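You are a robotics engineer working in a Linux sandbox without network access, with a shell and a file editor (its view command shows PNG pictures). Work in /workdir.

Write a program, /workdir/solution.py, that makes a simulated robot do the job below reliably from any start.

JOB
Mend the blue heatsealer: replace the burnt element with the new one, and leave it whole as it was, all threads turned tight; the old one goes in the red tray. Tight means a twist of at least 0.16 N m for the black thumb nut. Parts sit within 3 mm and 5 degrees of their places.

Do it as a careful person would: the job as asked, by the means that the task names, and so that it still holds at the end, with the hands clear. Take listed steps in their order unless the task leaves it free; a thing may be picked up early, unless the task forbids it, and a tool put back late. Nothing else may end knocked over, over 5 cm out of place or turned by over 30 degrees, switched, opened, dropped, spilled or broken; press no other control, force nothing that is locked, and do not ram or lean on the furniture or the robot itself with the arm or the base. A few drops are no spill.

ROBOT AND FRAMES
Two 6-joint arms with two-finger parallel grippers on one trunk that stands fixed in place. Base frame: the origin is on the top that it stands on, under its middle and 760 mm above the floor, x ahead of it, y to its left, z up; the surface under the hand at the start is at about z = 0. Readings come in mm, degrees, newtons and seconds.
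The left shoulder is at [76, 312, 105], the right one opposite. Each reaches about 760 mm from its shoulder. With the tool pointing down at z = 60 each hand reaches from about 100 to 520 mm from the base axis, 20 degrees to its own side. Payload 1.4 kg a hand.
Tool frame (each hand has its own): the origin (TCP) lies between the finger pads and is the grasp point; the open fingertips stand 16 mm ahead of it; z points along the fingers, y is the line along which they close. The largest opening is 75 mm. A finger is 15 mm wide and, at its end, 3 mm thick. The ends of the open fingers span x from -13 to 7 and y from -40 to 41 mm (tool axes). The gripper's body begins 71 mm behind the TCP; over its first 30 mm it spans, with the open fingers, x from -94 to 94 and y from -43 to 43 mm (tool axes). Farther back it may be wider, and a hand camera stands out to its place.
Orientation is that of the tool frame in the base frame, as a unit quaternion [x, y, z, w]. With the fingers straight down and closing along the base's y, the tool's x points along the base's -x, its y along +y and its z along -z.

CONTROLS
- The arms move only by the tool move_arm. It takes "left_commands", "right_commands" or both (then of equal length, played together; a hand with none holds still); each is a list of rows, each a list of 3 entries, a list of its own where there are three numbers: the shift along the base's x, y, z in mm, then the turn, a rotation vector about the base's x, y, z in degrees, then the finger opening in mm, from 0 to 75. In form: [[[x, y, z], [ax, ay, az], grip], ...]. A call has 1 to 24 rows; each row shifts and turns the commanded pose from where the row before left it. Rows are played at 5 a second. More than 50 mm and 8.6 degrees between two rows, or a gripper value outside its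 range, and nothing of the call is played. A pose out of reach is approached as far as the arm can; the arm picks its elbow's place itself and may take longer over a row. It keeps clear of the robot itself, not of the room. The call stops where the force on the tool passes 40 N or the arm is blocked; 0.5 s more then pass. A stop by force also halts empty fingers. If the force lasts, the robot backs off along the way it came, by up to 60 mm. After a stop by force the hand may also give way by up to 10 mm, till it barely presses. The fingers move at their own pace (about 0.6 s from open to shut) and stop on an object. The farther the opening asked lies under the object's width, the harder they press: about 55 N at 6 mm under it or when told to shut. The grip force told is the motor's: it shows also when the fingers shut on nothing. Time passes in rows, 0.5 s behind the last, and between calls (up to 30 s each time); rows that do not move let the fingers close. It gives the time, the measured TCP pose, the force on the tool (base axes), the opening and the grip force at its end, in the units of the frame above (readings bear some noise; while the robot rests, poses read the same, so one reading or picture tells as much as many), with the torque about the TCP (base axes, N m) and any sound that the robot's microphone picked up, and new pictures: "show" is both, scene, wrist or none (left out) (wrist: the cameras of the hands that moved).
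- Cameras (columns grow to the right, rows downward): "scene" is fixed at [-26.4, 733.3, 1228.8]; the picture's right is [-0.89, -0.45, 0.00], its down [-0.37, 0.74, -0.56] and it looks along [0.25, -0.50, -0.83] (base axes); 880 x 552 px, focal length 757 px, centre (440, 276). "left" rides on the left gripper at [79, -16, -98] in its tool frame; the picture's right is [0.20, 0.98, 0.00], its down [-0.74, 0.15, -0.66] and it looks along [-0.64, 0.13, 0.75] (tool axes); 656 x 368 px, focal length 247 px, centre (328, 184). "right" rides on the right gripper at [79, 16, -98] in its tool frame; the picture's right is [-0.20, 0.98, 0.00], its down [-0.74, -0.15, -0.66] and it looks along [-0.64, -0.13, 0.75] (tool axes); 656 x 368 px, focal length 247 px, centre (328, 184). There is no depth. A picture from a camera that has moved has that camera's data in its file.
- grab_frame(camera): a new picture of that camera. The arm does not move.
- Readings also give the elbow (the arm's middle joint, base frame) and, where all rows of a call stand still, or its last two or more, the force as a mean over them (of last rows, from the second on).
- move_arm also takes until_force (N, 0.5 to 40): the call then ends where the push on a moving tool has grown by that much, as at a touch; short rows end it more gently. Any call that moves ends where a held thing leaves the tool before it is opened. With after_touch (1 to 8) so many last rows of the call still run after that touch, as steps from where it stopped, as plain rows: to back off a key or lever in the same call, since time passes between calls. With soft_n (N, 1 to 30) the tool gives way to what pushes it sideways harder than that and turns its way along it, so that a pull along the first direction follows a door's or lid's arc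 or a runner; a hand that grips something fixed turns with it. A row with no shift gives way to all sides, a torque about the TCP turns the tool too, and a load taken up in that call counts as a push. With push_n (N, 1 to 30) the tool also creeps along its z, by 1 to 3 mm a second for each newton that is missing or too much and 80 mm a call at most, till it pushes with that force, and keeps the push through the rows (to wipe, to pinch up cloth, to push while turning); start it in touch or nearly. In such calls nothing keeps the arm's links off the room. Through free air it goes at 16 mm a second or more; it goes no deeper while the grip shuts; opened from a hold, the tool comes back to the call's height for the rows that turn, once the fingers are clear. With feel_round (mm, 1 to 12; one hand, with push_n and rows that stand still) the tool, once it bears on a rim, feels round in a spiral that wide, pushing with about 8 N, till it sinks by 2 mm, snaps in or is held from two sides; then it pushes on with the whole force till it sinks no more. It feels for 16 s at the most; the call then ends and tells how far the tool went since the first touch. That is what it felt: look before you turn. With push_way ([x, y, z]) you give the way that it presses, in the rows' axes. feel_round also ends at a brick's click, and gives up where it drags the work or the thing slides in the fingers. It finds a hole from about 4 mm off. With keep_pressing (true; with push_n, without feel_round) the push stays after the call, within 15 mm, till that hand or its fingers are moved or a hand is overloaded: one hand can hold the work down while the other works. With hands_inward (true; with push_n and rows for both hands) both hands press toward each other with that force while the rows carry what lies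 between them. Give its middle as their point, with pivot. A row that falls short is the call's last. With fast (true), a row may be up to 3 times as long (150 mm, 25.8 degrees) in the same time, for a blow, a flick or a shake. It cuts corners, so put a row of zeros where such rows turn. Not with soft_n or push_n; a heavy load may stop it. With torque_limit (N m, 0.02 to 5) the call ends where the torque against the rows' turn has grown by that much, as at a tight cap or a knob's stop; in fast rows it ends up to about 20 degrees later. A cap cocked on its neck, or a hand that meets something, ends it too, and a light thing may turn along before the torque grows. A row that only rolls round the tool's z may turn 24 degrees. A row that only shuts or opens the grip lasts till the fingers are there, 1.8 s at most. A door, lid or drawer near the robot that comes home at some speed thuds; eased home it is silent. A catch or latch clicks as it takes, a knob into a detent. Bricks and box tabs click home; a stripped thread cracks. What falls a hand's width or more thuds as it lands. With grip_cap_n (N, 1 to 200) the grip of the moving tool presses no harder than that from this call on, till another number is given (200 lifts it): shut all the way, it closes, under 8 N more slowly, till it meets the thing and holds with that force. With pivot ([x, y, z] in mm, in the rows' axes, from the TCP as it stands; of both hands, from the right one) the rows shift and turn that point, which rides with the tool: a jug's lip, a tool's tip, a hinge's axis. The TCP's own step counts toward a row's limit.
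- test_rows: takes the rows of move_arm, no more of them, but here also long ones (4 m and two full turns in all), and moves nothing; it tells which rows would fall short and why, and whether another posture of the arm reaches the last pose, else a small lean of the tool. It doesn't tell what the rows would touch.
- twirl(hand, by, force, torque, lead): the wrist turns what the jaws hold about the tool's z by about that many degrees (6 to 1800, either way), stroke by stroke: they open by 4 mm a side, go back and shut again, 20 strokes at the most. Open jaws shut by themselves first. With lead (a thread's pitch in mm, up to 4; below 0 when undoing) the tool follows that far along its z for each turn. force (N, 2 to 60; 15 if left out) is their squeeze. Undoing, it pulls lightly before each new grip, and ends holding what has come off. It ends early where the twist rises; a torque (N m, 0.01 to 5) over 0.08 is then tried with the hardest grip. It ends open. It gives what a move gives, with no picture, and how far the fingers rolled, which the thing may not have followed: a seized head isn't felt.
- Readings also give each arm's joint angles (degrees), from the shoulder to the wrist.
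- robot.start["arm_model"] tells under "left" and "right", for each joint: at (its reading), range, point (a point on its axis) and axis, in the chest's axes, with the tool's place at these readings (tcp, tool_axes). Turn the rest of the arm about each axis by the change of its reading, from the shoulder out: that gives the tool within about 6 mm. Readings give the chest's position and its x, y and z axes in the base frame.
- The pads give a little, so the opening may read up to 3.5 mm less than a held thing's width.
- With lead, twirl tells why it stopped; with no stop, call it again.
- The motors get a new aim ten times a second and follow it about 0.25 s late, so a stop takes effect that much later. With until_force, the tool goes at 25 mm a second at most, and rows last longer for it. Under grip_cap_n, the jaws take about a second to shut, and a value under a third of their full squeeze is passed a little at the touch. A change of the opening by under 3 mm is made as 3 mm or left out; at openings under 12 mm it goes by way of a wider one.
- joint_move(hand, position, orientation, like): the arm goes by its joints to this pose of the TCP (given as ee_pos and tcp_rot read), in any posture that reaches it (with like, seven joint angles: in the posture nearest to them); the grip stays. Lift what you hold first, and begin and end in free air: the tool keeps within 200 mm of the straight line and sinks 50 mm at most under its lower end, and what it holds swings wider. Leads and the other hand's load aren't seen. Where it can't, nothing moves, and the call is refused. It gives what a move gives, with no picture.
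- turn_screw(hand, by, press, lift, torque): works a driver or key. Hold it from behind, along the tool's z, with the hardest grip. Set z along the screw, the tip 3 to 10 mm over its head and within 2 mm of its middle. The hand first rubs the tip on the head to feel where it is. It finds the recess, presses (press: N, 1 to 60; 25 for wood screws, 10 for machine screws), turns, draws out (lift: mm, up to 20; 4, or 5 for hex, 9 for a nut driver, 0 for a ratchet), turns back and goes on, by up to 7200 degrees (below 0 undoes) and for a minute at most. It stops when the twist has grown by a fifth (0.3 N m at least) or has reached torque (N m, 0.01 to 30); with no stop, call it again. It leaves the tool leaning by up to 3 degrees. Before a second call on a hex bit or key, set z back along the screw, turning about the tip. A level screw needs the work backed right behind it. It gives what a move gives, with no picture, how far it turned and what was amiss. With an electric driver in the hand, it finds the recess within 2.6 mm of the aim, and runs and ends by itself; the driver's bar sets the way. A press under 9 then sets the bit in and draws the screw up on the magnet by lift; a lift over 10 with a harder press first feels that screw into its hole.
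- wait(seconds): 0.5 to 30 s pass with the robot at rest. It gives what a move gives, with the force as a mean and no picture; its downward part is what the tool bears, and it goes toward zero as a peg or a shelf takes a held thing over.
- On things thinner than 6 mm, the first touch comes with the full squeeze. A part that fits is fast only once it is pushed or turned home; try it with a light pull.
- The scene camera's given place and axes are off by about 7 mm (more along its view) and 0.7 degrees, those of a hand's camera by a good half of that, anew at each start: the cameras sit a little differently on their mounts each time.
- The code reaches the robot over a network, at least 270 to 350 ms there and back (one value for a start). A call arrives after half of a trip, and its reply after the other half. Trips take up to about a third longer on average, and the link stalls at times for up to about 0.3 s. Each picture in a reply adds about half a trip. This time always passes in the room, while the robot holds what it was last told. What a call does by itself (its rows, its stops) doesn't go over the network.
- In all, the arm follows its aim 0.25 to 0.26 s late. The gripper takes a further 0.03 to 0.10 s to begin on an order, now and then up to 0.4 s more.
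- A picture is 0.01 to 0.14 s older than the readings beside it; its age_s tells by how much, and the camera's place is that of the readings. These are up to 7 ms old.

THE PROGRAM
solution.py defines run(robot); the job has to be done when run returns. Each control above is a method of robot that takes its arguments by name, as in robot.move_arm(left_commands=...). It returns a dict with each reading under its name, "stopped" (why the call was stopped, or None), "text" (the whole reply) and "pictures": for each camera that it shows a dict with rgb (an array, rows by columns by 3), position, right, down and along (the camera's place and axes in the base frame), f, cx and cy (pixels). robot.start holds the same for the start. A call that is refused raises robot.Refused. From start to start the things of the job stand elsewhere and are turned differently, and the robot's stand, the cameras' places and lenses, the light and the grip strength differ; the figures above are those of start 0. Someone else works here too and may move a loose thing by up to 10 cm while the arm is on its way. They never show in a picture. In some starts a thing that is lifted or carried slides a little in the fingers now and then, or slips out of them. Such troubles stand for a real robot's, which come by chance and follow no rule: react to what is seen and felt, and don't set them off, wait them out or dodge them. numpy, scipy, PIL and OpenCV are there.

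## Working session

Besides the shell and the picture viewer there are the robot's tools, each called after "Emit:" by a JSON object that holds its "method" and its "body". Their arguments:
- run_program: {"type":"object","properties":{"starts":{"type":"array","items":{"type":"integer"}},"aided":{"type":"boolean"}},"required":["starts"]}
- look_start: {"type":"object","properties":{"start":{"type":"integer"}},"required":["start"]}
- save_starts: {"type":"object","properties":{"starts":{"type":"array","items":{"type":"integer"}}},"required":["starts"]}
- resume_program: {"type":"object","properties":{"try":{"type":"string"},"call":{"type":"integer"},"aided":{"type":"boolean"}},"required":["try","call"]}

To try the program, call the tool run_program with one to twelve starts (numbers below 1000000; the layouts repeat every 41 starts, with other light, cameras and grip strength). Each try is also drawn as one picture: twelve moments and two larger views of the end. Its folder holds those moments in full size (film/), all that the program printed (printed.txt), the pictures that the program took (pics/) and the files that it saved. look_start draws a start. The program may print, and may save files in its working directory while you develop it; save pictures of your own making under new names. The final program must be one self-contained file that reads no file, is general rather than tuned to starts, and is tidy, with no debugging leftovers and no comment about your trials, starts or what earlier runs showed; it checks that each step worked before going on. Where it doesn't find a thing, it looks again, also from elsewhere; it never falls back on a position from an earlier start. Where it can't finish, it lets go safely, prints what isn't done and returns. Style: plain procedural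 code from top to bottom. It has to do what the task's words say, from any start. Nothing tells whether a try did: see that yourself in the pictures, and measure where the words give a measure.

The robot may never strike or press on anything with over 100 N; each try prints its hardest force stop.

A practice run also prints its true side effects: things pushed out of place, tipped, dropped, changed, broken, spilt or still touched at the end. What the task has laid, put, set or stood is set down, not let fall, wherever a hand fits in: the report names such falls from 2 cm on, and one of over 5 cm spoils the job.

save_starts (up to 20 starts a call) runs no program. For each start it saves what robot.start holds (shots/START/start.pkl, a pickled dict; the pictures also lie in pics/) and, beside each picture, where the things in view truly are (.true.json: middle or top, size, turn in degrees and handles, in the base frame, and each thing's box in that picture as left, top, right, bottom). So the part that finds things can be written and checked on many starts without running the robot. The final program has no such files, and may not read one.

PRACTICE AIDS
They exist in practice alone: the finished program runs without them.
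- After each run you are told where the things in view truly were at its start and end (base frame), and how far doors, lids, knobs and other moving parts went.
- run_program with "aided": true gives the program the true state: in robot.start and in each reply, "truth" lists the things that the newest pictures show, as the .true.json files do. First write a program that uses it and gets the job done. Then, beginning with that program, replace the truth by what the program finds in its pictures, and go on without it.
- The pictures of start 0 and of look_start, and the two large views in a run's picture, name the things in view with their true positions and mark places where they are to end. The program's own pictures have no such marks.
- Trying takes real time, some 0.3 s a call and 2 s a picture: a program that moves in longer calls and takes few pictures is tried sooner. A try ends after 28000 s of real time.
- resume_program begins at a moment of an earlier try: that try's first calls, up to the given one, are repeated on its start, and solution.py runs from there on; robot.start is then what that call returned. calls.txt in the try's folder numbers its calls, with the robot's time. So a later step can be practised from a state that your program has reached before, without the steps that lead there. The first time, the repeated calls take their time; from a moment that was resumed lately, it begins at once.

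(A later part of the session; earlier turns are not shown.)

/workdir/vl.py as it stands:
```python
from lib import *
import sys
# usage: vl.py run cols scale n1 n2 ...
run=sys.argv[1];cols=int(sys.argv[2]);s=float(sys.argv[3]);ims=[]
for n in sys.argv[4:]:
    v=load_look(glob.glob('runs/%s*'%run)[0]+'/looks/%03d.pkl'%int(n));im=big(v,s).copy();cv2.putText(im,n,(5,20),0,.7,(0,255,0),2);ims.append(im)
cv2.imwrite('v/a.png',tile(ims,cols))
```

```bash
cd /workdir && grep -v "swing" runs/014_start0/log.txt | cut -c1-220 | head -230
```

```text
[0|0] == checkpoint 0 call 0 look 0
[0|0] ===== find the sealer, the new element and the tray
[0|0]   search_sealer (array([410.,  53.,  14.]), np.float64(90.5)) {4s cpu}
[2|8]   look 1 sealer sp 12.0 [ -7.2 -19.3  -0.    0.9   1.4   2.2] 0.84 n560
[4|12]   look 2 sealer sp 4.6 [-2.6  0.6 -1.3 -0.1 -0.6  0.2] 0.83 n535
[6|16]   look 3 sealer sp 3.9 [-0.1 -1.   0.9 -0.  -0.2 -0.2] 0.85 n541
[6|16]     SEARCH new element None [([260.0, -130.0, 18.0], -90.0, 0)]
[6|16]     SEARCH new element None [([260.0, -130.0, 18.0], -90.0, 0)]
[6|16]     SEARCH new element None [([260.0, -130.0, 18.0], -90.0, 0)]
[8|25]   look 4 sealer sp 7.0 [-0.2  1.7  0.6 -0.2  0.1  0.4] 0.86 n283
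[8|25]     SEARCH new element None [([260.0, -130.0, 18.0], -90.0, 0)]
[10|32]   look 5 sealer sp 3.2 [-1.4  2.2 -0.5  0.  -0.1 -0.1] 0.81 n371
[10|32]     SEARCH new element None [([260.0, -130.0, 18.0], -90.0, 0)]
[12|40]   look 6 sealer sp 2.7 [-0.3  0.4 -0.9  0.   0.   0.3] 0.83 n283
[12|40]     SEARCH new element (-182.1 132.7 -0.1|0.0 0.1 179.5) [([260.0, -130.0, 18.0], -90.0, 0)]
[12|40]     SEARCH tray None [([440.0, -270.0, 11.0], 0.0, 0)]
[12|40]     SEARCH tray (-313.4 -45.6 -3.2|-1.1 -1.4 88.7) [([440.0, -270.0, 11.0], 0.0, 0)]
[12|40] == checkpoint 1 call 12 look 6
[12|40] ===== take the end nut off
[12|40]   span 24 134
[14|51]   look 7 sealer sp 2.5 [ 0.1 -1.9 -0.2  0.3  0.4 -0.1] 0.92 n432
[14|51]     check end nut True 0.79 n50 (-114.2 -0.0 64.6|0.2 0.5 -0.0) [([400.0, 152.0, 73.0], -90.0, 0), ([400.0, -76.0, 73.0], -90.0, 0)]
[16|55]   look 8 sealer sp 2.9 [-0.   0.3 -0.6 -0.2  0.7  0. ] 0.85 n407
[18|60]   look 9 sealer sp 2.7 [-0.2 -0.8 -1.1 -0.3 -0.  -0.2] 0.84 n645
[20|63]   look 10 sealer sp 2.2 [ 0.  -0.3 -0.7 -0.2  0.4 -0. ] 0.85 n560
[138|259]   look 11 sealer sp 2.3 [ 0.3 -0.2 -1.4 -0.1  0.4  0. ] 0.85 n364
[138|259]     held end nut 0.80 n34 (-113.5 1.8 87.4|-0.2 3.3 43.7) slid [ 1.6 -0.6 -0.4 -0.1  3.   0. ] [([400.0, 152.0, 73.0], -90.0, 0), ([399.0, -76.0, 97.0], 57.0, 0)]
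[138|259] ## trouble: there is no free way for the end nut
[138|259] ## trouble: there is no free way for the end nut
[138|259]   grip end nut x 0 pitch 10 at (-113.5 1.8 87.4|-3.2 -0.8 -56.1)
[140|269]   look 12 sealer sp 2.0 [-0.4 -0.4 -0.4 -0.  -0.3  0. ] 0.81 n625
[140|269]     held end nut 0.28 n18 (-111.2 3.3 122.1|0.4 2.9 -56.0) slid [0. 0. 0. 0. 0. 0.] [([400.0, 152.0, 73.0], -90.0, 0), ([400.0, -76.0, 78.0], 56.0, 0)]
[140|269]     check end nut False 0.07 n6 (-111.7 2.8 122.1|0.4 3.0 -56.0) [([400.0, 152.0, 73.0], -90.0, 0), ([400.0, -76.0, 78.0], 56.0, 0)]
[140|269]     check end nut False 0.59 n35 (-130.8 28.4 117.2|0.0 1.5 -55.9) [([400.0, 152.0, 73.0], -90.0, 0), ([400.0, -76.0, 78.0], 56.0, 0)]
[140|269]     SEARCH end nut None [([400.0, 152.0, 73.0], -90.0, 0), ([400.0, -76.0, 78.0], 56.0, 0)]
[142|274]   look 13 sealer sp 2.2 [ 0.8  0.6 -0.1 -0.   0.2  0.1] 0.76 n415
[142|274]     held end nut 0.48 n32 (-142.4 65.3 126.9|0.0 -7.0 -55.8) slid [0. 0. 0. 0. 0. 0.] [([400.0, 152.0, 73.0], -90.0, 0), ([400.0, -76.0, 78.0], 56.0, 0)]
[142|274]     SEARCH end nut None [([400.0, 152.0, 73.0], -90.0, 0), ([400.0, -76.0, 78.0], 56.0, 0)]
[144|280]   look 14 sealer sp 2.2 [-0.3 -0.2 -0.7 -0.  -0.  -0.1] 0.86 n341
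[144|280]     held end nut 0.29 n19 (-178.2 18.1 126.3|-0.5 -7.1 -5.7) slid [0. 0. 0. 0. 0. 0.] [([400.0, 152.0, 73.0], -90.0, 0), ([400.0, -76.0, 78.0], 56.0, 0)]
[144|280]     SEARCH end nut None [([400.0, 152.0, 73.0], -90.0, 0), ([400.0, -76.0, 78.0], 56.0, 0)]
[146|288]   look 15 sealer sp 2.2 [ 0.5 -0.1 -0.6  0.1  0.1  0.1] 0.80 n387
[146|288]     held end nut 0.24 n17 (-82.9 66.3 126.8|0.2 -7.4 -105.8) slid [0. 0. 0. 0. 0. 0.] [([400.0, 152.0, 73.0], -90.0, 0), ([400.0, -76.0, 78.0], 56.0, 0)]
[146|288]     SEARCH end nut None [([400.0, 152.0, 73.0], -90.0, 0), ([400.0, -76.0, 78.0], 56.0, 0)]
[148|294]   look 16 sealer sp 2.0 [ 0.8 -0.7 -0.2 -0.   0.1  0.1] 0.76 n557
[148|294]     held end nut 0.31 n24 (-141.9 15.3 125.9|-0.1 -6.8 -59.7) slid [0. 0. 0. 0. 0. 0.] [([400.0, 152.0, 73.0], -90.0, 0), ([400.0, -76.0, 78.0], 56.0, 0)]
[148|294]     SEARCH end nut (-213.5 -395.5 -0.7|0.1 0.1 31.4) [([400.0, 152.0, 73.0], -90.0, 0), ([400.0, -76.0, 78.0], 56.0, 0)]
[148|294] ## trouble: the right hand cannot get at the end nut
[149|300]   carried to (-190.0 20.0 0.0|0.0 0.0 -64.4) at (-189.1 21.9 20.3|0.0 -0.2 -64.1) {1 calls}
[150|301]   look 17 sealer sp 2.4 [-0.7 -1.1  0.  -0.2  0.1  0.1] 0.76 n210
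[150|301]     held end nut 0.00 n0 (-188.2 21.1 20.2|0.1 -0.4 -64.2) slid [0. 0. 0. 0. 0. 0.] [([400.0, 152.0, 73.0], -90.0, 0), ([400.0, -76.0, 78.0], 56.0, 0)]
[155|309]   look 18 sealer sp 2.2 [-0.3  0.2  0.2 -0.2  0.3 -0.1] 0.77 n291
[155|309]     check end nut False 0.00 n0 (-189.9 20.0 -3.1|-0.0 -0.1 -64.4) [([400.0, 152.0, 73.0], -90.0, 0), ([400.0, -76.0, 78.0], 56.0, 0)]
[155|309]     check end nut False 0.00 n0 (-189.9 20.0 -3.1|-0.0 -0.1 -64.4) [([400.0, 152.0, 73.0], -90.0, 0), ([400.0, -76.0, 78.0], 56.0, 0)]
[155|309]     SEARCH end nut None [([400.0, 152.0, 73.0], -90.0, 0), ([400.0, -76.0, 78.0], 56.0, 0)]
[155|309] ## trouble: the end nut did not stay where it was put
[157|315]   look 19 sealer sp 2.0 [ 0.6  0.4 -0.  -0.  -0.1  0.1] 0.75 n406
[157|315]     SEARCH end nut None [([400.0, 152.0, 73.0], -90.0, 0), ([400.0, -76.0, 78.0], 56.0, 0)]
[159|320]   look 20 sealer sp 2.0 [ 0.4  0.1 -1.   0.  -0.   0. ] 0.77 n374
[159|320]     SEARCH end nut None [([400.0, 152.0, 73.0], -90.0, 0), ([400.0, -76.0, 78.0], 56.0, 0)]
[161|328]   look 21 sealer sp 1.9 [-0.9 -0.4  0.1  0.2 -0.3 -0.1] 0.81 n265
[161|328]     SEARCH end nut None [([400.0, 152.0, 73.0], -90.0, 0), ([400.0, -76.0, 78.0], 56.0, 0)]
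[163|333]   look 22 sealer sp 2.0 [ 0.7  0.3 -0.7 -0.1 -0.1 -0. ] 0.79 n319
[163|333]     SEARCH end nut None [([400.0, 152.0, 73.0], -90.0, 0), ([400.0, -76.0, 78.0], 56.0, 0)]
[165|338]   look 23 sealer sp 2.1 [ 0.7 -0.5  0.3 -0.1  0.2  0. ] 0.72 n338
[165|338]     SEARCH end nut (-186.0 -370.3 -0.5|-0.0 0.1 -41.1) [([400.0, 152.0, 73.0], -90.0, 0), ([400.0, -76.0, 78.0], 56.0, 0)] {3s cpu}
[165|338] ## trouble: the right hand cannot get at the end nut
[165|338] == checkpoint 2 call 165 look 23
[165|338] ===== take the hinge nut off
[166|344]   plan 4
[168|351]   look 24 sealer sp 12.0 [-9.  -7.3 -4.8  1.4  3.4 -1. ] 0.80 n523
[170|355]   look 25 sealer sp 4.8 [3.4 0.4 2.5 0.1 0.3 0.1] 0.81 n535
[172|360]   look 26 sealer sp 3.4 [-0.1  2.1 -1.7  0.   0.2  0.1] 0.88 n517
[172|360]   span -71 -31
[174|363]   look 27 sealer sp 3.0 [ 1.8 -0.5  0.4 -0.1 -0.1 -0.1] 0.82 n512
[174|363]     check hinge nut True 0.79 n52 (113.8 -0.2 64.6|0.3 -0.4 0.0) [([400.0, 152.0, 73.0], -90.0, 0), ([400.0, -76.0, 78.0], 56.0, 0)]
[176|367]   look 28 sealer sp 2.6 [ 1.3  1.4  0.4 -0.1  0.1  0. ] 0.84 n589
[178|370]   look 29 sealer sp 2.5 [ 0.7 -0.5  1.1  0.1  0.3 -0.2] 0.86 n270
[180|373]   look 30 sealer sp 2.1 [-0.   0.4  0.5  0.   0.2  0.1] 0.82 n241
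[404|719]   look 31 sealer sp 2.2 [-0.3 -0.  -0.4 -0.  -0.2  0.1] 0.78 n509
[404|719]     held hinge nut 0.98 n39 (113.9 1.6 84.9|0.0 1.6 -121.6) slid [ 2.2  0.2  0.6  0.   1.  -0. ] [([398.0, 153.0, 94.0], -103.0, 0), ([400.0, -76.0, 78.0], 56.0, 0)]
[405|724]   carried to (135.0 85.0 0.0|0.0 0.0 -143.7) at (136.0 88.2 16.1|0.1 0.1 -143.9) {1 calls}
[406|726]   look 32 sealer sp 3.8 [ 1.7 -0.3 -0.9  0.3  0.5  0.3] 0.64 n66
[406|726]     held hinge nut 0.91 n37 (136.2 87.9 16.2|0.3 0.3 -143.9) slid [-0.   0.3  0.1  0.1  0.1  0. ] [([311.0, 173.0, 25.0], -125.0, 2), ([400.0, -76.0, 78.0], 56.0, 0)]
[411|733]   look 33 sealer sp 3.6 [ 0.8  0.1 -1.1  0.  -0.  -0.1] 0.63 n120
[411|733]     check hinge nut True 0.80 n52 (135.5 85.2 -1.3|0.2 0.0 -143.7) [([313.0, 173.0, 8.0], -124.0, 0), ([400.0, -76.0, 78.0], 56.0, 0)]
[411|733] == checkpoint 3 call 411 look 33
[411|733] ===== take the frame off
[411|733]   plan 4
[412|740]   grip frame x -50 pitch 20 at (0.0 0.0 62.0|0.0 0.0 0.0)
[414|745]   look 34 sealer sp 2.3 [ 0.   0.4 -0.3 -0.   0.3  0. ] 0.76 n472
[414|745]     check frame True 0.83 n243 (-1.9 0.1 62.3|-0.2 -0.2 0.1) [([400.0, 38.0, 68.0], -90.0, 0)]
[416|748]   look 35 sealer sp 1.8 [ 0.7 -0.5 -0.3 -0.1 -0.  -0.2] 0.68 n451
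[416|748]     check frame True 0.77 n250 (-0.6 0.1 62.2|-0.3 -0.0 0.0) [([400.0, 38.0, 68.0], -90.0, 0)]
[420|754]   look 36 sealer sp 2.0 [-0.5  1.  -0.1  0.  -0.3  0.5] 0.56 n140
[420|754]   search_sealer None
[420|754]     held frame 0.72 n221 (0.0 -0.2 72.7|0.5 0.1 0.1) slid [ 0.5 -0.1  0.7 -0.4 -0.5  0.4] [([400.0, 37.0, 78.0], -90.0, 1)]
[420|754]   took frame opening 47.3 {6 calls} {4s cpu}
[422|766]   carried to (95.0 150.0 0.0|0.0 0.0 0.0) at (94.3 151.9 6.3|0.5 0.7 -0.3) {2 calls}
[423|767]   look 37 sealer sp 2.8 [-0.6  1.5  0.8  0.1  0.1  0. ] 0.71 n160
[423|767]     held frame 0.74 n222 (91.9 151.4 5.3|0.4 0.8 -0.4) slid [-0.8 -0.1 -0.2  0.  -0.  -0. ] [([249.0, 131.0, 11.0], -90.0, 1)]
[428|775]   look 38 sealer sp 2.2 [ 0.2  0.4  0.6  0.1 -0.1 -0.1] 0.83 n196
[428|775]     check frame True 0.88 n250 (94.2 149.2 0.6|-0.3 -0.4 0.2) [([251.0, 135.0, 6.0], -90.0, 0)]
[428|775] == checkpoint 4 call 428 look 38
[428|775] ===== take the cover off
[428|775]   grip cover x -45 pitch 20 at (0.0 0.0 60.0|0.0 0.0 0.0)
[428|775]   plan 4
[430|781]   look 39 sealer sp 2.1 [ 0.1  0.2 -0.1  0.1 -0.1 -0. ] 0.87 n295
[430|781]     check cover True 0.92 n160 (-0.1 -0.1 60.2|-0.7 0.0 -0.0) [([400.0, 38.0, 65.0], -90.0, 0)]
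[432|783]   look 40 sealer sp 1.8 [-0.7  0.2 -0.1  0.1 -0.1  0.1] 0.85 n286
[432|783]     check cover True 0.89 n139 (-0.1 -0.0 60.2|-0.7 -0.1 -0.0) [([400.0, 38.0, 65.0], -90.0, 0)]
[439|793]   look 41 sealer sp 1.9 [ 0.4  0.4 -0.4  0.  -0.1  0. ] 0.83 n127
[439|793]     held cover 0.72 n74 (-0.9 0.2 78.8|-0.1 0.2 -0.2) slid [-0.6 -0.4  0.3 -0.1  0.1 -0.1] [([400.0, 37.0, 84.0], -90.0, 0)]
[439|793]   took cover opening 16.5 {9 calls}
[441|801]   carried to (10.0 218.0 0.0|0.0 0.0 0.0) at (11.4 219.1 11.9|0.1 0.1 -0.2) {2 calls}
[442|802]    TRUTH moved element [260.0, -130.0, 18.0] [257.0, -130.0, 18.0] -83.0
[442|802]   look 42 sealer sp 2.5 [-1.5 -0.2  0.6  0.2 -0.3 -0.2] 0.81 n192
[442|802]     held cover 0.84 n83 (9.9 219.1 11.0|0.1 0.4 0.1) slid [-1.5  0.   0.1 -0.2  0.1  0.1] [([181.0, 49.0, 15.0], -90.0, 0)]
[447|810]   look 43 sealer sp 2.0 [-0.7 -0.3  0.5  0.1 -0.1 -0.3] 0.77 n199
[447|810]     check cover True 0.93 n169 (12.2 217.6 1.2|-0.4 0.2 0.0) [([183.0, 51.0, 5.0], -90.0, 0)]
[447|810] == checkpoint 5 call 447 look 43
[447|810] ===== put the burnt element in the tray
[447|810]   grip burnt element x -45 pitch 20 at (0.0 0.0 60.0|0.0 0.0 0.0)
[449|814]   look 44 sealer sp 2.0 [-0.8  0.9 -0.3  0.   0.   0.2] 0.83 n271
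[449|814]     check burnt element True 0.88 n180 (-0.4 0.5 60.4|-0.5 0.2 0.2) [([400.0, 38.0, 64.0], -90.0, 0)]
[451|816]   look 45 sealer sp 1.8 [ 0.  -0.2  0.2  0.1  0.1 -0. ] 0.83 n293
[451|816]     check burnt element True 0.85 n176 (-0.6 0.5 60.7|-1.1 -0.0 0.1) [([400.0, 38.0, 64.0], -90.0, 0)]
[465|833]   look 46 sealer sp 1.9 [ 0.1  0.5 -0.1 -0.   0.1  0. ] 0.85 n95
[465|833]     held burnt element 0.82 n96 (0.2 0.3 79.3|-0.1 -0.7 0.4) slid [ 1.1 -0.4  0.7 -0.3 -1.   0.2] [([400.0, 37.0, 83.0], -90.0, 0)]
[465|833]   took burnt element opening 10.9 {16 calls}
[468|849]   carried to (-313.4 -45.6 4.0|0.0 0.0 -91.3) at (-314.9 -41.9 11.8|0.3 0.9 -91.2) {3 calls}
[469|850]   look 47 sealer sp 2.4 [0. 0. 0. 0. 0. 0.] 0.00 n0
[469|850]     held burnt element 0.81 n102 (-314.8 -41.7 11.2|0.3 1.4 -91.1) slid [-0.3 -0.  -0.7 -0.1  0.5  0.2] [([442.0, -276.0, 14.0], 179.0, 2)]
[469|850]     check tray False 0.66 n60 (-308.9 -45.6 -2.5|-1.1 -1.4 90.4) [([440.0, -270.0, 11.0], 0.0, 0)]
[469|850]     SEARCH tray (-309.7 -35.3 -0.3|0.1 -0.5 -90.3) [([440.0, -270.0, 11.0], 0.0, 0)]
[469|850]     SEARCH end nut None [([313.0, 173.0, 8.0], -124.0, 0), ([252.0, 22.0, 11.0], 56.0, 0)]
[470|856]   carried to (-309.7 -35.3 4.0|0.0 0.0 -90.3) at (-310.8 -34.1 18.1|-0.0 0.4 -90.8) {1 calls}
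[471|857]   look 48 sealer sp 2.4 [0. 0. 0. 0. 0. 0.] 0.00 n0
[471|857]     held burnt element 0.82 n104 (-310.2 -34.3 17.5|0.0 0.3 -90.8) slid [ 0.9 -0.2 -0.7 -0.  -0.2  0. ] [([434.0, -272.0, 21.0], 179.0, 1)]
[471|857]     check tray True 0.98 n77 (-310.0 -35.4 -0.2|0.0 -0.5 -90.3) [([440.0, -270.0, 11.0], 0.0, 0)]
[476|865]   look 49 sealer sp 2.2 [ 0.2 -0.2 -0.2 -0.1  0.  -0. ] 0.93 n26
[476|865]     check burnt element True 0.82 n178 (-310.7 -37.7 4.6|-0.5 -0.7 -90.1) [([437.0, -272.0, 8.0], 180.0, 0)]
[476|865] == checkpoint 6 call 476 look 49
[476|865] ===== fit the new element
[476|865]   grip new element x -45 pitch 20 at (-182.1 132.7 -0.1|-0.0 -0.1 -0.5)
[476|865]   plan 4
[478|872]   look 50 sealer sp 2.4 [ 0.8  0.5  0.3  0.2 -0.1  0.2] 0.92 n102
[478|872]     check new element False 0.33 n79 (-181.8 131.4 -0.3|0.1 0.3 -0.3) [([257.0, -130.0, 18.0], -83.0, 0)]
[478|872]     check new element False 0.53 n85 (-167.2 131.9 -1.3|-1.7 8.3 -0.2) [([257.0, -130.0, 18.0], -83.0, 0)]
[478|872]     SEARCH new element None [([257.0, -130.0, 18.0], -83.0, 0)]
[480|878]   look 51 sealer sp 2.0 [ 0.8  0.2 -0.1 -0.2 -0.1  0.1] 0.92 n160
[480|878]     SEARCH new element None [([257.0, -130.0, 18.0], -83.0, 0)]
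[482|885]   look 52 sealer sp 1.9 [ 0.2  0.7 -0.1  0.   0.  -0.1] 0.86 n167
[482|885]     SEARCH new element (-161.8 141.4 0.8|-0.5 -0.2 7.4) [([257.0, -130.0, 18.0], -83.0, 0)]
[482|885]   grip new element x -45 pitch 20 at (-161.8 141.4 0.8|-0.5 -0.2 7.4)
[484|890]   look 53 sealer sp 2.0 [ 0.1  0.5 -0.2  0.2 -0.   0.2] 0.90 n154
[484|890]     check new element False 0.44 n103 (-161.4 140.5 1.0|-0.8 -0.1 7.0) [([257.0, -130.0, 18.0], -83.0, 0)]
[484|890]     check new element False 0.59 n106 (-166.3 143.8 9.0|-2.5 0.7 6.8) [([257.0, -130.0, 18.0], -83.0, 0)]
[484|890]     SEARCH new element None [([257.0, -130.0, 18.0], -83.0, 0)]
[486|897]   look 54 sealer sp 1.9 [ 0.7  0.   0.4 -0.  -0.1  0.1] 0.92 n203
[486|897]     SEARCH new element None [([257.0, -130.0, 18.0], -83.0, 0)]
[488|903]   look 55 sealer sp 1.8 [-0.1  0.3 -0.1 -0.  -0.1 -0.1] 0.85 n171
[488|903]     SEARCH new element None [([257.0, -130.0, 18.0], -83.0, 0)]
[490|911]   look 56 sealer sp 2.0 [ 0.3 -0.1  0.5 -0.1  0.2  0.1] 0.91 n192
[490|911]     SEARCH new element None [([257.0, -130.0, 18.0], -83.0, 0)]
[492|918]   look 57 sealer sp 1.9 [ 0.4 -0.2 -0.1 -0.2 -0.1  0.1] 0.80 n161
[492|918]     SEARCH new element None [([257.0, -130.0, 18.0], -83.0, 0)]
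[494|923]   look 58 sealer sp 2.0 [ 0.4  0.2 -1.1 -0.4  0.4  0.1] 0.89 n146
[494|923]     SEARCH new element (-163.4 127.5 0.2|-0.4 -0.2 8.5) [([257.0, -130.0, 18.0], -83.0, 0)] {4s cpu}
[494|923]   grip new element x -45 pitch 20 at (-163.4 127.5 0.2|-0.4 -0.2 8.5)
[496|931]   look 59 sealer sp 2.0 [ 0.5  0.2 -0.4  0.1  0.   0.1] 0.88 n135
[496|931]     check new element False 0.29 n71 (-164.0 133.0 0.3|-0.5 -0.3 7.0) [([257.0, -130.0, 18.0], -83.0, 0)]
[496|931]     check new element False 0.41 n63 (-164.0 139.7 -2.6|0.1 5.2 3.0) [([257.0, -130.0, 18.0], -83.0, 0)]
[496|931]     SEARCH new element None [([257.0, -130.0, 18.0], -83.0, 0)] {4s cpu}
[498|939]   look 60 sealer sp 1.8 [ 0.5 -0.1  0.1 -0.1 -0.1  0. ] 0.91 n179
[498|939]     SEARCH new element (-168.7 144.7 14.1|54.7 2.6 5.3) [([257.0, -130.0, 18.0], -83.0, 0)] {4s cpu}
[498|939] ## trouble: the new element has toppled over
[498|939] ## trouble: the new element has toppled over
[498|939] ## trouble: the new element has toppled over
[498|939] ## trouble: the new element has toppled over
[498|939] ## trouble: the new element has toppled over
[498|939] ## trouble: the new element has toppled over
[498|939] ## NOT DONE 6
[498|939] == checkpoint end call 498 look 60
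```

View /workdir/runs/014_start0/film.png

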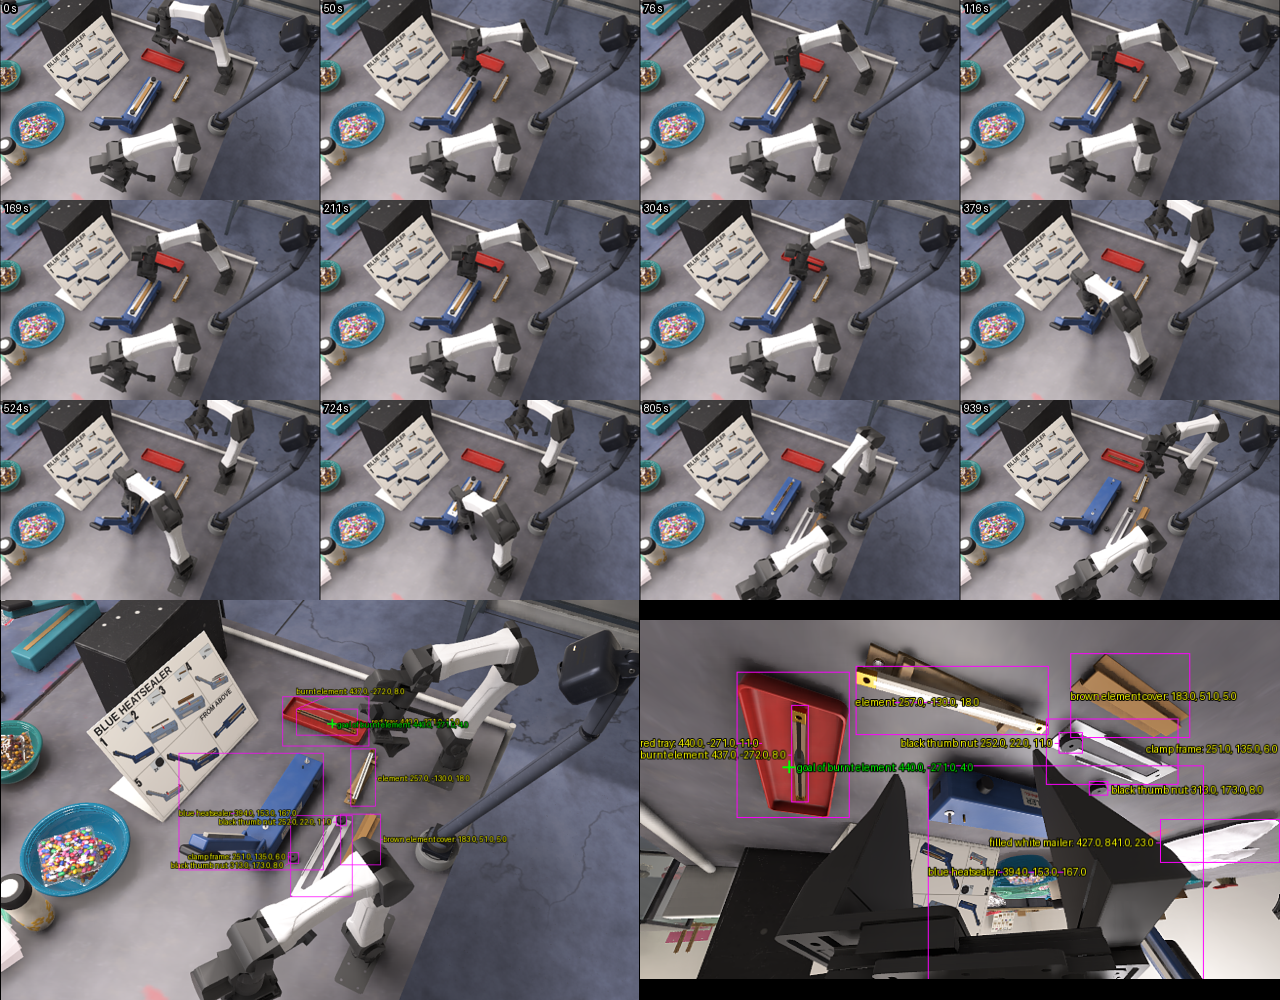

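```bash
cd /workdir && python vl.py 014_start0 2 1 1 2 3 4 5 6 50 51 && sed -n 1,200p src_old1/*job*.py | head -120
```

```text
sed: can't read src_old1/*job*.py: No such file or directory
```

View /workdir/v/a.png

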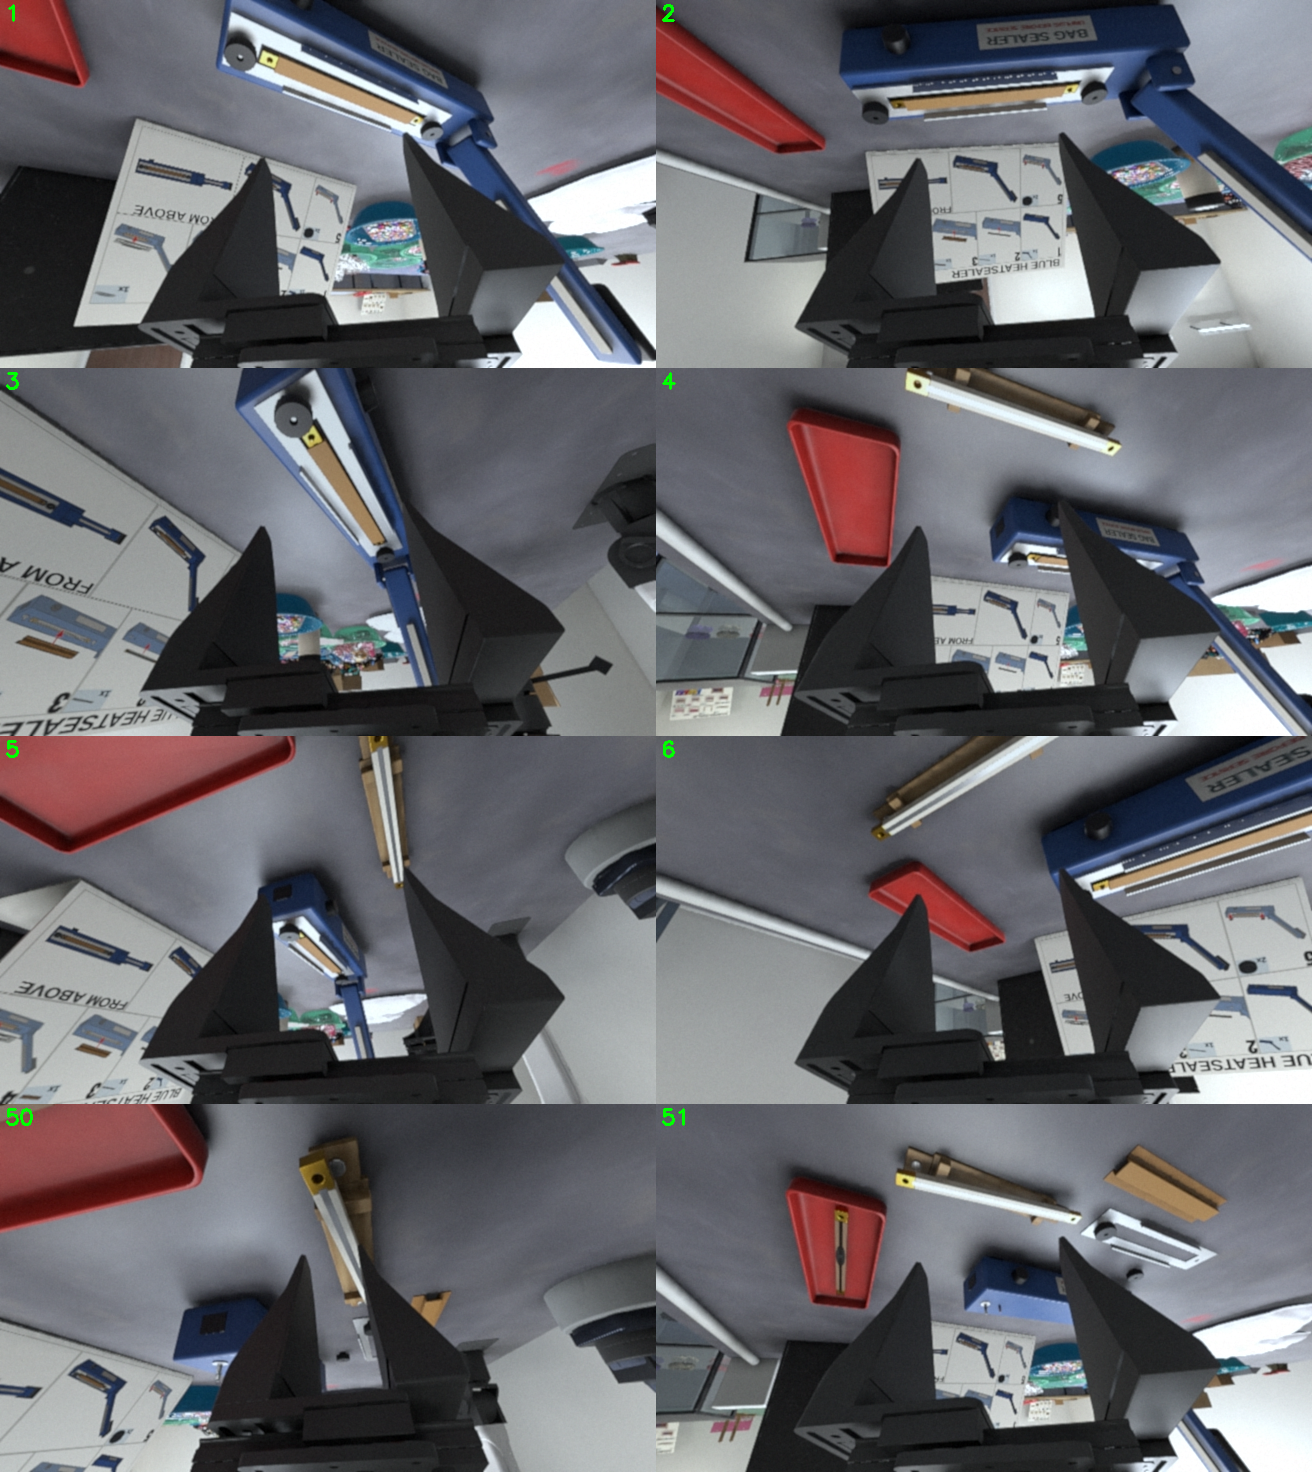

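```bash
cd /workdir && ls src_old1 runs && grep -n "span\|SPAN\|heading" src_old1/*.py | head -40; grep -v "swing" runs/014_start4/log.txt | cut -c1-200 | head -60
```

```text
runs:
003_start0
004_start8
004_start9
005_start8
006_start8
007_start8
008_start8
009_start8
010_start8
011_start8
012_start0
012_start4
012_start8
013_start8
014_start0
014_start4

src_old1:
a_geom.py
b_model.py
c_vision.py
d_arm.py
e_plan.py
e_see.py
f_nut.py
src_old1/d_arm.py:163:def hand_pose(place, heading, pitch=0.0):
src_old1/d_arm.py:164:    """Fingers down, the camera looking toward heading; pitch leans the fingers toward heading."""
src_old1/d_arm.py:165:    return pose(place, rot(EZ * heading) @ rot(-EY * pitch) @ np.diag([-1.0, 1, -1]))
src_old1/f_nut.py:4:def nut_hand(base, heading):
src_old1/f_nut.py:6:    return hand_pose(base + EZ * NUT_GRIP, heading, NUT_PITCH)
src_old1/f_nut.py:9:def stroke_span(arm, base):
src_old1/f_nut.py:10:    """The widest span of headings through which the hand can turn a nut, up to half a turn."""
src_old1/f_nut.py:12:    headings = np.degrees(np.arctan2(offset[1], offset[0])) + np.arange(-110, 111, 10)
src_old1/f_nut.py:13:    spans, run = [], []
src_old1/f_nut.py:14:    for heading in headings:
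src_old1/f_nut.py:15:        stops = [joints_for(arm, raised(nut_hand(base, heading), lift), 3) for lift in (0, 22)]
src_old1/f_nut.py:17:        run = run + [heading] if roomy else []
src_old1/f_nut.py:18:        spans += [(run[-19:][0], heading)] if run else []
src_old1/f_nut.py:19:    low, high = max(spans, key=lambda span: span[1] - span[0] - abs(sum(span) / 2 - headings[11]) / 100, default=(0, 0))
src_old1/f_nut.py:26:    """Set the grip, then swing the hand about the nut's axis from one heading to the other."""
src_old1/f_nut.py:27:    headings = np.linspace(start, end, int(np.ceil(abs(end - start) / turn)) + 1)[1:]
src_old1/f_nut.py:28:    stops = [arm["q"]] + [reach(arm, nut_hand(base, heading)) for heading in headings]
src_old1/f_nut.py:34:    low, high = stroke_span(arm, base)
[0|0] == checkpoint 0 call 0 look 0
[0|0] ===== find the sealer, the new element and the tray
[0|0]   search_sealer (array([410.,  84.,   5.]), np.float64(89.7)) {4s cpu}
[2|8]   look 1 sealer sp 12.0 [-12.   13.6   7.    4.2  -1.6  -0.5] 0.93 n652
[4|12]   look 2 sealer sp 5.7 [-1.8  1.9  0.8 -0.1  0.2 -0.2] 0.95 n629
[6|17]   look 3 sealer sp 3.3 [ 1.6 -1.6 -0.1  0.3  0.3 -0.4] 0.92 n536
[6|17]     SEARCH new element None [([260.0, -80.0, 18.0], -90.0, 0)]
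[6|17]     SEARCH new element None [([260.0, -80.0, 18.0], -90.0, 0)]
[6|17]     SEARCH new element None [([260.0, -80.0, 18.0], -90.0, 0)]
[8|25]   look 4 sealer sp 7.7 [-2.5 -0.1 -0.7 -0.2  0.1  0.1] 0.94 n310
[8|25]     SEARCH new element None [([260.0, -80.0, 18.0], -90.0, 0)]
[10|31]   look 5 sealer sp 3.1 [-2.2  0.7 -1.4  0.1 -0.4 -0.1] 0.91 n398
[10|31]     SEARCH new element (-160.4 143.4 -1.7|-0.1 -0.3 179.8) [([260.0, -80.0, 18.0], -90.0, 0)]
[10|31]     SEARCH tray None [([440.0, -220.0, 11.0], 0.0, 0)]
[10|31]     SEARCH tray (-311.2 -44.3 -2.7|1.4 0.7 -90.6) [([440.0, -220.0, 11.0], 0.0, 0)]
[10|31] == checkpoint 1 call 10 look 5
[10|31] ===== take the end nut off
[10|31]   span 28 138
[12|41]   look 6 sealer sp 2.4 [-1.2 -0.1  0.3  0.1  0.2  0.1] 0.94 n457
[12|41]     check end nut True 0.92 n56 (-114.0 0.1 64.9|0.2 0.2 0.0) [([400.0, 202.0, 73.0], -90.0, 0), ([400.0, -26.0, 73.0], -90.0, 0)]
[14|44]   look 7 sealer sp 3.2 [-0.6 -0.4 -0.  -0.1  0.4 -0.1] 0.92 n466
[16|49]   look 8 sealer sp 2.7 [-0.5 -1.6 -0.1 -0.1  0.3 -0. ] 0.91 n732
[18|52]   look 9 sealer sp 2.5 [-0.8 -0.4  0.  -0.   0.1  0.1] 0.93 n670
[91|194]   look 10 sealer sp 2.3 [ 0.7 -0.4  0.1 -0.1  0.1  0.1] 0.93 n444
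[91|194]     held end nut 0.89 n37 (-113.3 -0.8 89.0|-0.1 0.9 48.0) slid [-0.6 -0.4  0.5 -0.1  1.   0. ] [([400.0, 202.0, 73.0], -90.0, 0), ([402.0, -26.0, 98.0], -49.0, 0)]
[93|203]   carried to (-190.0 20.0 0.0|0.0 0.0 -59.2) at (-191.5 21.1 10.7|0.3 -0.1 -59.1) {2 calls}
[94|204]   look 11 sealer sp 2.9 [-1.3 -0.7  0.2 -0.3  0.1  0.1] 0.92 n393
[94|204]     held end nut 1.00 n43 (-191.1 20.1 10.6|0.2 -0.7 -59.4) slid [ 0.1 -0.1 -0.  -0.1 -0.7 -0. ] [([400.0, 202.0, 73.0], -90.0, 0), ([380.0, -103.0, 19.0], -157.0, 1)]
[99|212]   look 12 sealer sp 2.1 [-0.1 -0.7  0.  -0.   0.  -0. ] 0.87 n420
[99|212]     check end nut True 0.84 n55 (-188.7 18.3 -0.8|0.2 -0.3 -59.4) [([400.0, 202.0, 73.0], -90.0, 0), ([381.0, -101.0, 8.0], -157.0, 0)]
[99|212] == checkpoint 2 call 99 look 12
[99|212] ===== take the hinge nut off
[102|219]   look 13 sealer sp 12.0 [-7.5  3.5  1.6  1.3 -0.6 -5.4] 0.95 n634
[104|223]   look 14 sealer sp 4.3 [ 1.1 -0.7 -0.4 -0.3  0.8  0.1] 0.90 n599
[106|227]   look 15 sealer sp 3.6 [ 0.4  2.3  0.3 -0.2  0.1  0.4] 0.93 n516
[106|227] ## trouble: the left hand has no room to turn the nut
[106|227] ## trouble: the left hand has no room to turn the nut
[106|227] ## trouble: the left hand has no room to turn the nut
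[106|227] ## trouble: the left hand has no room to turn the nut
[106|227] ## trouble: the left hand has no room to turn the nut
[106|227] ## trouble: the left hand has no room to turn the nut
[106|227] ## NOT DONE 2
[106|227] == checkpoint end call 106 look 15
```

```bash
cd /workdir && grep "swing" runs/014_start0/log.txt | cut -c1-200 | sed -n '1,10p;34,52p;130,150p'
```

```text
[15|54]       swing 79>134 open [-0.5 -0.6 -1.8 -0.1] F [1.  1.1 0.4] M 0.00 o 33.9 {1 calls}
[17|59]       swing 134>24 open [-0.7  0.7 -6.3  0.1] F [0.6 0.4 0.3] M 0.02 o 33.9 {1 calls}
[22|67]       swing 24>134 shut [-1.  -0.4 -1.6 -0.4] F [-1.9 -1.9 -0.6] M -0.06 o 24.6 {1 calls}
[23|70]       swing 134>24 open [-0.6  0.6 -4.3  0.1] F [-1.2 -0.8  0.4] M 0.02 o 34.7 {1 calls}
[27|76]       swing 24>134 shut [-1.6 -0.2 -2.  -0.2] F [-2.  -0.8 -1.5] M -0.04 o 24.6 {1 calls}
[28|79]       swing 134>24 open [-0.8  1.  -2.6 -0. ] F [1.2 0.9 0.7] M 0.04 o 33.6 {1 calls}
[29|82]       swing 24>134 shut [-1.3 -0.7 -2.4 -0. ] F [-2.7 -0.5 -4.3] M 0.00 o 24.1 {1 calls}
[30|84]       swing 134>24 open [-0.5  0.7 -3.4 -0.2] F [0.6 0.2 0.4] M 0.00 o 34.2 {1 calls}
[33|89]       swing 24>134 shut [-1.8 -0.2 -2.1  0.1] F [-0.9 -2.5  0.7] M -0.04 o 24.6 {1 calls}
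[34|92]       swing 134>24 open [-0.5  1.2 -2.9  0.2] F [-0.6  0.6 -0.2] M 0.04 o 34.7 {1 calls}
[100|202]       swing 134>24 open [-3.1  0.9 -4.9  0.2] F [-0.1  0.   0.1] M 0.00 o 33.6 {1 calls}
[103|207]       swing 24>134 shut [-1.1 -0.3 -0.2 -0.3] F [-0.4 -1.7  0.1] M -0.04 o 24.4 {1 calls}
[104|210]       swing 134>24 open [-2.5  1.  -5.5 -0. ] F [0.4 0.2 0.5] M 0.03 o 34.4 {1 calls}
[107|215]       swing 24>134 shut [-0.4 -0.9 -1.3 -0.4] F [-0.7 -3.6  0.6] M -0.03 o 24.1 {1 calls}
[108|218]       swing 134>24 open [-2.4  1.1 -5.9  0.1] F [-0.6  0.6 -0.8] M 0.04 o 34.2 {1 calls}
[115|227]       swing 24>134 shut [-1.9  0.1 -0.3 -0.1] F [-0.5 -3.3  0.3] M -0.03 o 24.6 {1 calls}
[116|230]       swing 134>24 open [-3.2  0.9 -6.3 -0.1] F [-0.7 -0.5 -0.4] M 0.03 o 33.6 {1 calls}
[126|242]       swing 24>134 shut [-1.5 -0.1 -0.8 -0. ] F [-0.9 -1.  -0.6] M 0.00 o 24.4 {1 calls}
[129|247]       swing 134>24 open [-3.   1.2 -6.7  0.2] F [-0.2 -1.   0.9] M 0.05 o 34.4 {1 calls}
[135|255]       swing 24>134 shut [-0.9 -0.8 -1.5  0.1] F [-0.6 -2.3 -0.2] M -0.04 o 24.1 {1 calls}
[175|366]       swing -51>-31 open [-0.6  0.1 -2.8  0. ] F [ 1.7 -0.1  0.3] M 0.00 o 33.6 {1 calls}
[177|369]       swing -31>-71 open [ 0.   0.5 -1.  -0.1] F [-1.7  0.8 -0.8] M 0.04 o 33.6 {1 calls}
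[181|376]       swing -71>-31 shut [-0.7 -0.4 -0.  -0.6] F [-2.2 -0.1 -0.3] M -0.04 o 24.1 {1 calls}
[182|377]       swing -31>-71 open [ 0.2  0.5 -1.4  0.1] F [-1.4  0.9 -0.3] M 0.02 o 34.2 {1 calls}
[183|379]       swing -71>-31 shut [-1.  -0.1  0.4 -0.4] F [-0.8 -0.5 -0.5] M -0.04 o 24.4 {1 calls}
[184|381]       swing -31>-71 open [ 0.1  1.4 -0.  -0. ] F [ 1.2 -0.8  0.9] M 0.03 o 34.4 {1 calls}
[185|383]       swing -71>-31 shut [-1.4  0.   1.2 -0.2] F [-1.  -0.4 -0.8] M -0.03 o 24.6 {1 calls}
[186|385]       swing -31>-71 open [1.  0.  0.6 0. ] F [-1.8  0.8 -1. ] M -0.04 o 33.6 {1 calls}
[188|388]       swing -71>-31 shut [-1.4  0.2  0.  -0.4] F [0.3 0.4 0.4] M -0.01 o 24.4 {1 calls}
[272|542]       swing -71>-31 shut [-1.3 -0.3  0.2 -0.2] F [ 1.3 -0.5  1.5] M -0.04 o 24.6 {1 calls}
[273|544]       swing -31>-71 open [-1.2 -0.2 -1.5  0. ] F [-1.3  0.5  0.4] M -0.01 o 33.6 {1 calls}
[274|546]       swing -71>-31 shut [-0.8 -0.4 -0.3 -0.2] F [-1.8  0.7 -0.7] M -0.05 o 24.4 {1 calls}
[275|548]       swing -31>-71 open [-0.8  0.1 -0.6  0.2] F [ 0.4  0.  -0.4] M 0.02 o 34.2 {1 calls}
[276|550]       swing -71>-31 shut [-0.8 -0.5  0.6 -0.4] F [ 0.3 -0.4  0.5] M -0.08 o 24.4 {1 calls}
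[277|552]       swing -31>-71 open [-0.8  0.2 -1.1 -0. ] F [-0.1  1.6 -0.1] M 0.02 o 34.4 {1 calls}
[278|553]       swing -71>-31 shut [-0.7 -0.2  0.2 -0.2] F [ 0.4 -0.5  0.1] M -0.03 o 24.6 {1 calls}
[279|555]       swing -31>-71 open [-1.4  0.5 -1.5 -0.2] F [ 1.  -0.6  0.1] M 0.01 o 33.6 {1 calls}
[280|557]       swing -71>-31 shut [-1.3 -0.1 -0.3 -0.4] F [-1.8  0.  -0.1] M -0.07 o 24.4 {1 calls}
[281|560]       swing -31>-71 open [-1.5  0.2 -1.9 -0. ] F [ 1.  -0.4  1. ] M 0.03 o 34.2 {1 calls}
[282|561]       swing -71>-31 shut [-1.  -0.4 -0.6 -0.5] F [-1.5  1.6  0.2] M 0.00 o 24.4 {1 calls}
[283|563]       swing -31>-71 open [-1.2  0.6 -2.3 -0.2] F [ 1.3 -0.5  0. ] M 0.01 o 34.4 {1 calls}
[284|565]       swing -71>-31 shut [-1.3 -0.1 -1.  -0.5] F [ 0.3  0.6 -0.1] M -0.04 o 24.6 {1 calls}
[285|567]       swing -31>-71 open [-2.1  1.2 -3.1 -0.1] F [-0.3  0.2 -1.2] M 0.05 o 33.6 {1 calls}
[287|570]       swing -71>-31 shut [-1.  -0.5 -0.7 -0.5] F [ 0.1 -0.3  1. ] M -0.08 o 24.4 {1 calls}
[288|572]       swing -31>-71 open [-1.8 -0.9 -2.8  0.1] F [-1.4  1.1  0.2] M 0.03 o 34.2 {1 calls}
[291|576]       swing -71>-31 shut [ 0.1 -1.1 -0.1 -0.2] F [ 0.7 -0.3  1.2] M -0.01 o 24.4 {1 calls}
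[292|578]       swing -31>-71 open [-1.5 -0.3 -2.  -0.2] F [-0.3  1.  -1.1] M 0.02 o 34.4 {1 calls}
[293|580]       swing -71>-31 shut [-1.  -0.3 -0.8 -0.4] F [ 0.3 -0.1  0.7] M -0.05 o 24.9 {1 calls}
[294|582]       swing -31>-71 open [-1.8  0.1 -2.5 -0.2] F [0.7 0.4 0.1] M 0.02 o 33.9 {1 calls}
[296|585]       swing -71>-31 shut [-0.7 -0.9 -1.3 -0.3] F [-0.4 -0.2  0.7] M -0.03 o 24.4 {1 calls}
```

```bash
cd /workdir && ls runs/014_start0 runs/014_start0/pics | head -30; sed -n '20,26p' runs/014_start0/calls.txt | cut -c1-700; cat src_old1/f_nut.py | sed -n 1,60p
```

```text
runs/014_start0:
calls.txt
ck_0.pkl
ck_1.pkl
ck_2.pkl
ck_3.pkl
ck_4.pkl
ck_5.pkl
ck_6.pkl
ck_end.pkl
film
film.png
log.txt
looks
pics
printed.txt
solution.py

runs/014_start0/pics:
000_left.json
000_left.png
000_right.json
000_right.png
000_scene.json
000_scene.png
003_right.json
003_right.png
005_right.json
005_right.png
008_right.json
20 62.8 s move_arm
21 64.5 s move_arm
22 67.2 s move_arm
23 69.9 s move_arm
24 70.9 s move_arm
25 72.0 s move_arm
26 73.1 s move_arm
NUT_PITCH, NUT_GRIP, THREAD_LEAD, THREAD_TURNS = 10.0, 23.5, 0.8, 6.0


def nut_hand(base, heading):
    """The hand's pose round a nut whose underside is at base."""
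    return hand_pose(base + EZ * NUT_GRIP, heading, NUT_PITCH)


def stroke_span(arm, base):
    """The widest span of headings through which the hand can turn a nut, up to half a turn."""
    offset = base - arm["foot"]
    headings = np.degrees(np.arctan2(offset[1], offset[0])) + np.arange(-110, 111, 10)
    spans, run = [], []
    for heading in headings:
        stops = [joints_for(arm, raised(nut_hand(base, heading), lift), 3) for lift in (0, 22)]
        roomy = all(q is not None for q in stops) and clearances(arm, np.array(stops))[:, 26:].min() > 11
        run = run + [heading] if roomy else []
        spans += [(run[-19:][0], heading)] if run else []
    low, high = max(spans, key=lambda span: span[1] - span[0] - abs(sum(span) / 2 - headings[11]) / 100, default=(0, 0))
    if high - low < 40:
        raise Trouble("the %s hand has no room to turn the nut" % arm["hand"])
    return low, high


def swing(arm, base, start, end, grip, turn=20.0, **options):
    """Set the grip, then swing the hand about the nut's axis from one heading to the other."""
    headings = np.linspace(start, end, int(np.ceil(abs(end - start) / turn)) + 1)[1:]
    stops = [arm["q"]] + [reach(arm, nut_hand(base, heading)) for heading in headings]
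    return send(arm, [arm["command"]] + lead(arm, stops, arm["command"], 100, 25), grip, fast=True, **options)


def undo_nut(arm, name):
    base = world["poses"][name][:3, 3].copy()
    low, high = stroke_span(arm, base)
    travel(arm, raised(nut_hand(base, (low + high) / 2), 45), grip=34)
    sight(arm)
    go(arm, raised(nut_hand(base, (low + high) / 2), 22))
    sight(arm)
    for start, end in (((low + high) / 2, high), (high, low)):
        swing(arm, base + 22 * EZ, start, end, 34, 12)
        sight(arm)
    go(arm, nut_hand(base, low))
    sight(arm)
    world["fitted"].remove(name)
    turns, rise = 0.0, EZ * THREAD_LEAD * (high - low) / 360
    while turns < THREAD_TURNS + 3:
        settle(arm, nut_hand(base, low), 1.8, 1.5)
        swing(arm, base + rise / 2, low, high, 14)
        turns, base = turns + (high - low) / 360, base + rise
        NOTE(arm, 'turn %.1f' % turns, nut_hand(base, high))
        if turns > THREAD_TURNS:
            before = true_pose(arm)[2, 3]
            go(arm, raised(nut_hand(base, high), 6), free=False)
            if true_pose(arm)[2, 3] > before + 3:
                arm["held"] = name, inv(nut_hand(base, high)) @ flat(*base)
                return go(arm, raised(nut_hand(base, high), 25))
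            go(arm, nut_hand(base, high), free=False)
        swing(arm, base, high, low, 34)
        NOTE(arm, 'back', nut_hand(base, low))
    raise Trouble("the %s does not come off" % name)
```

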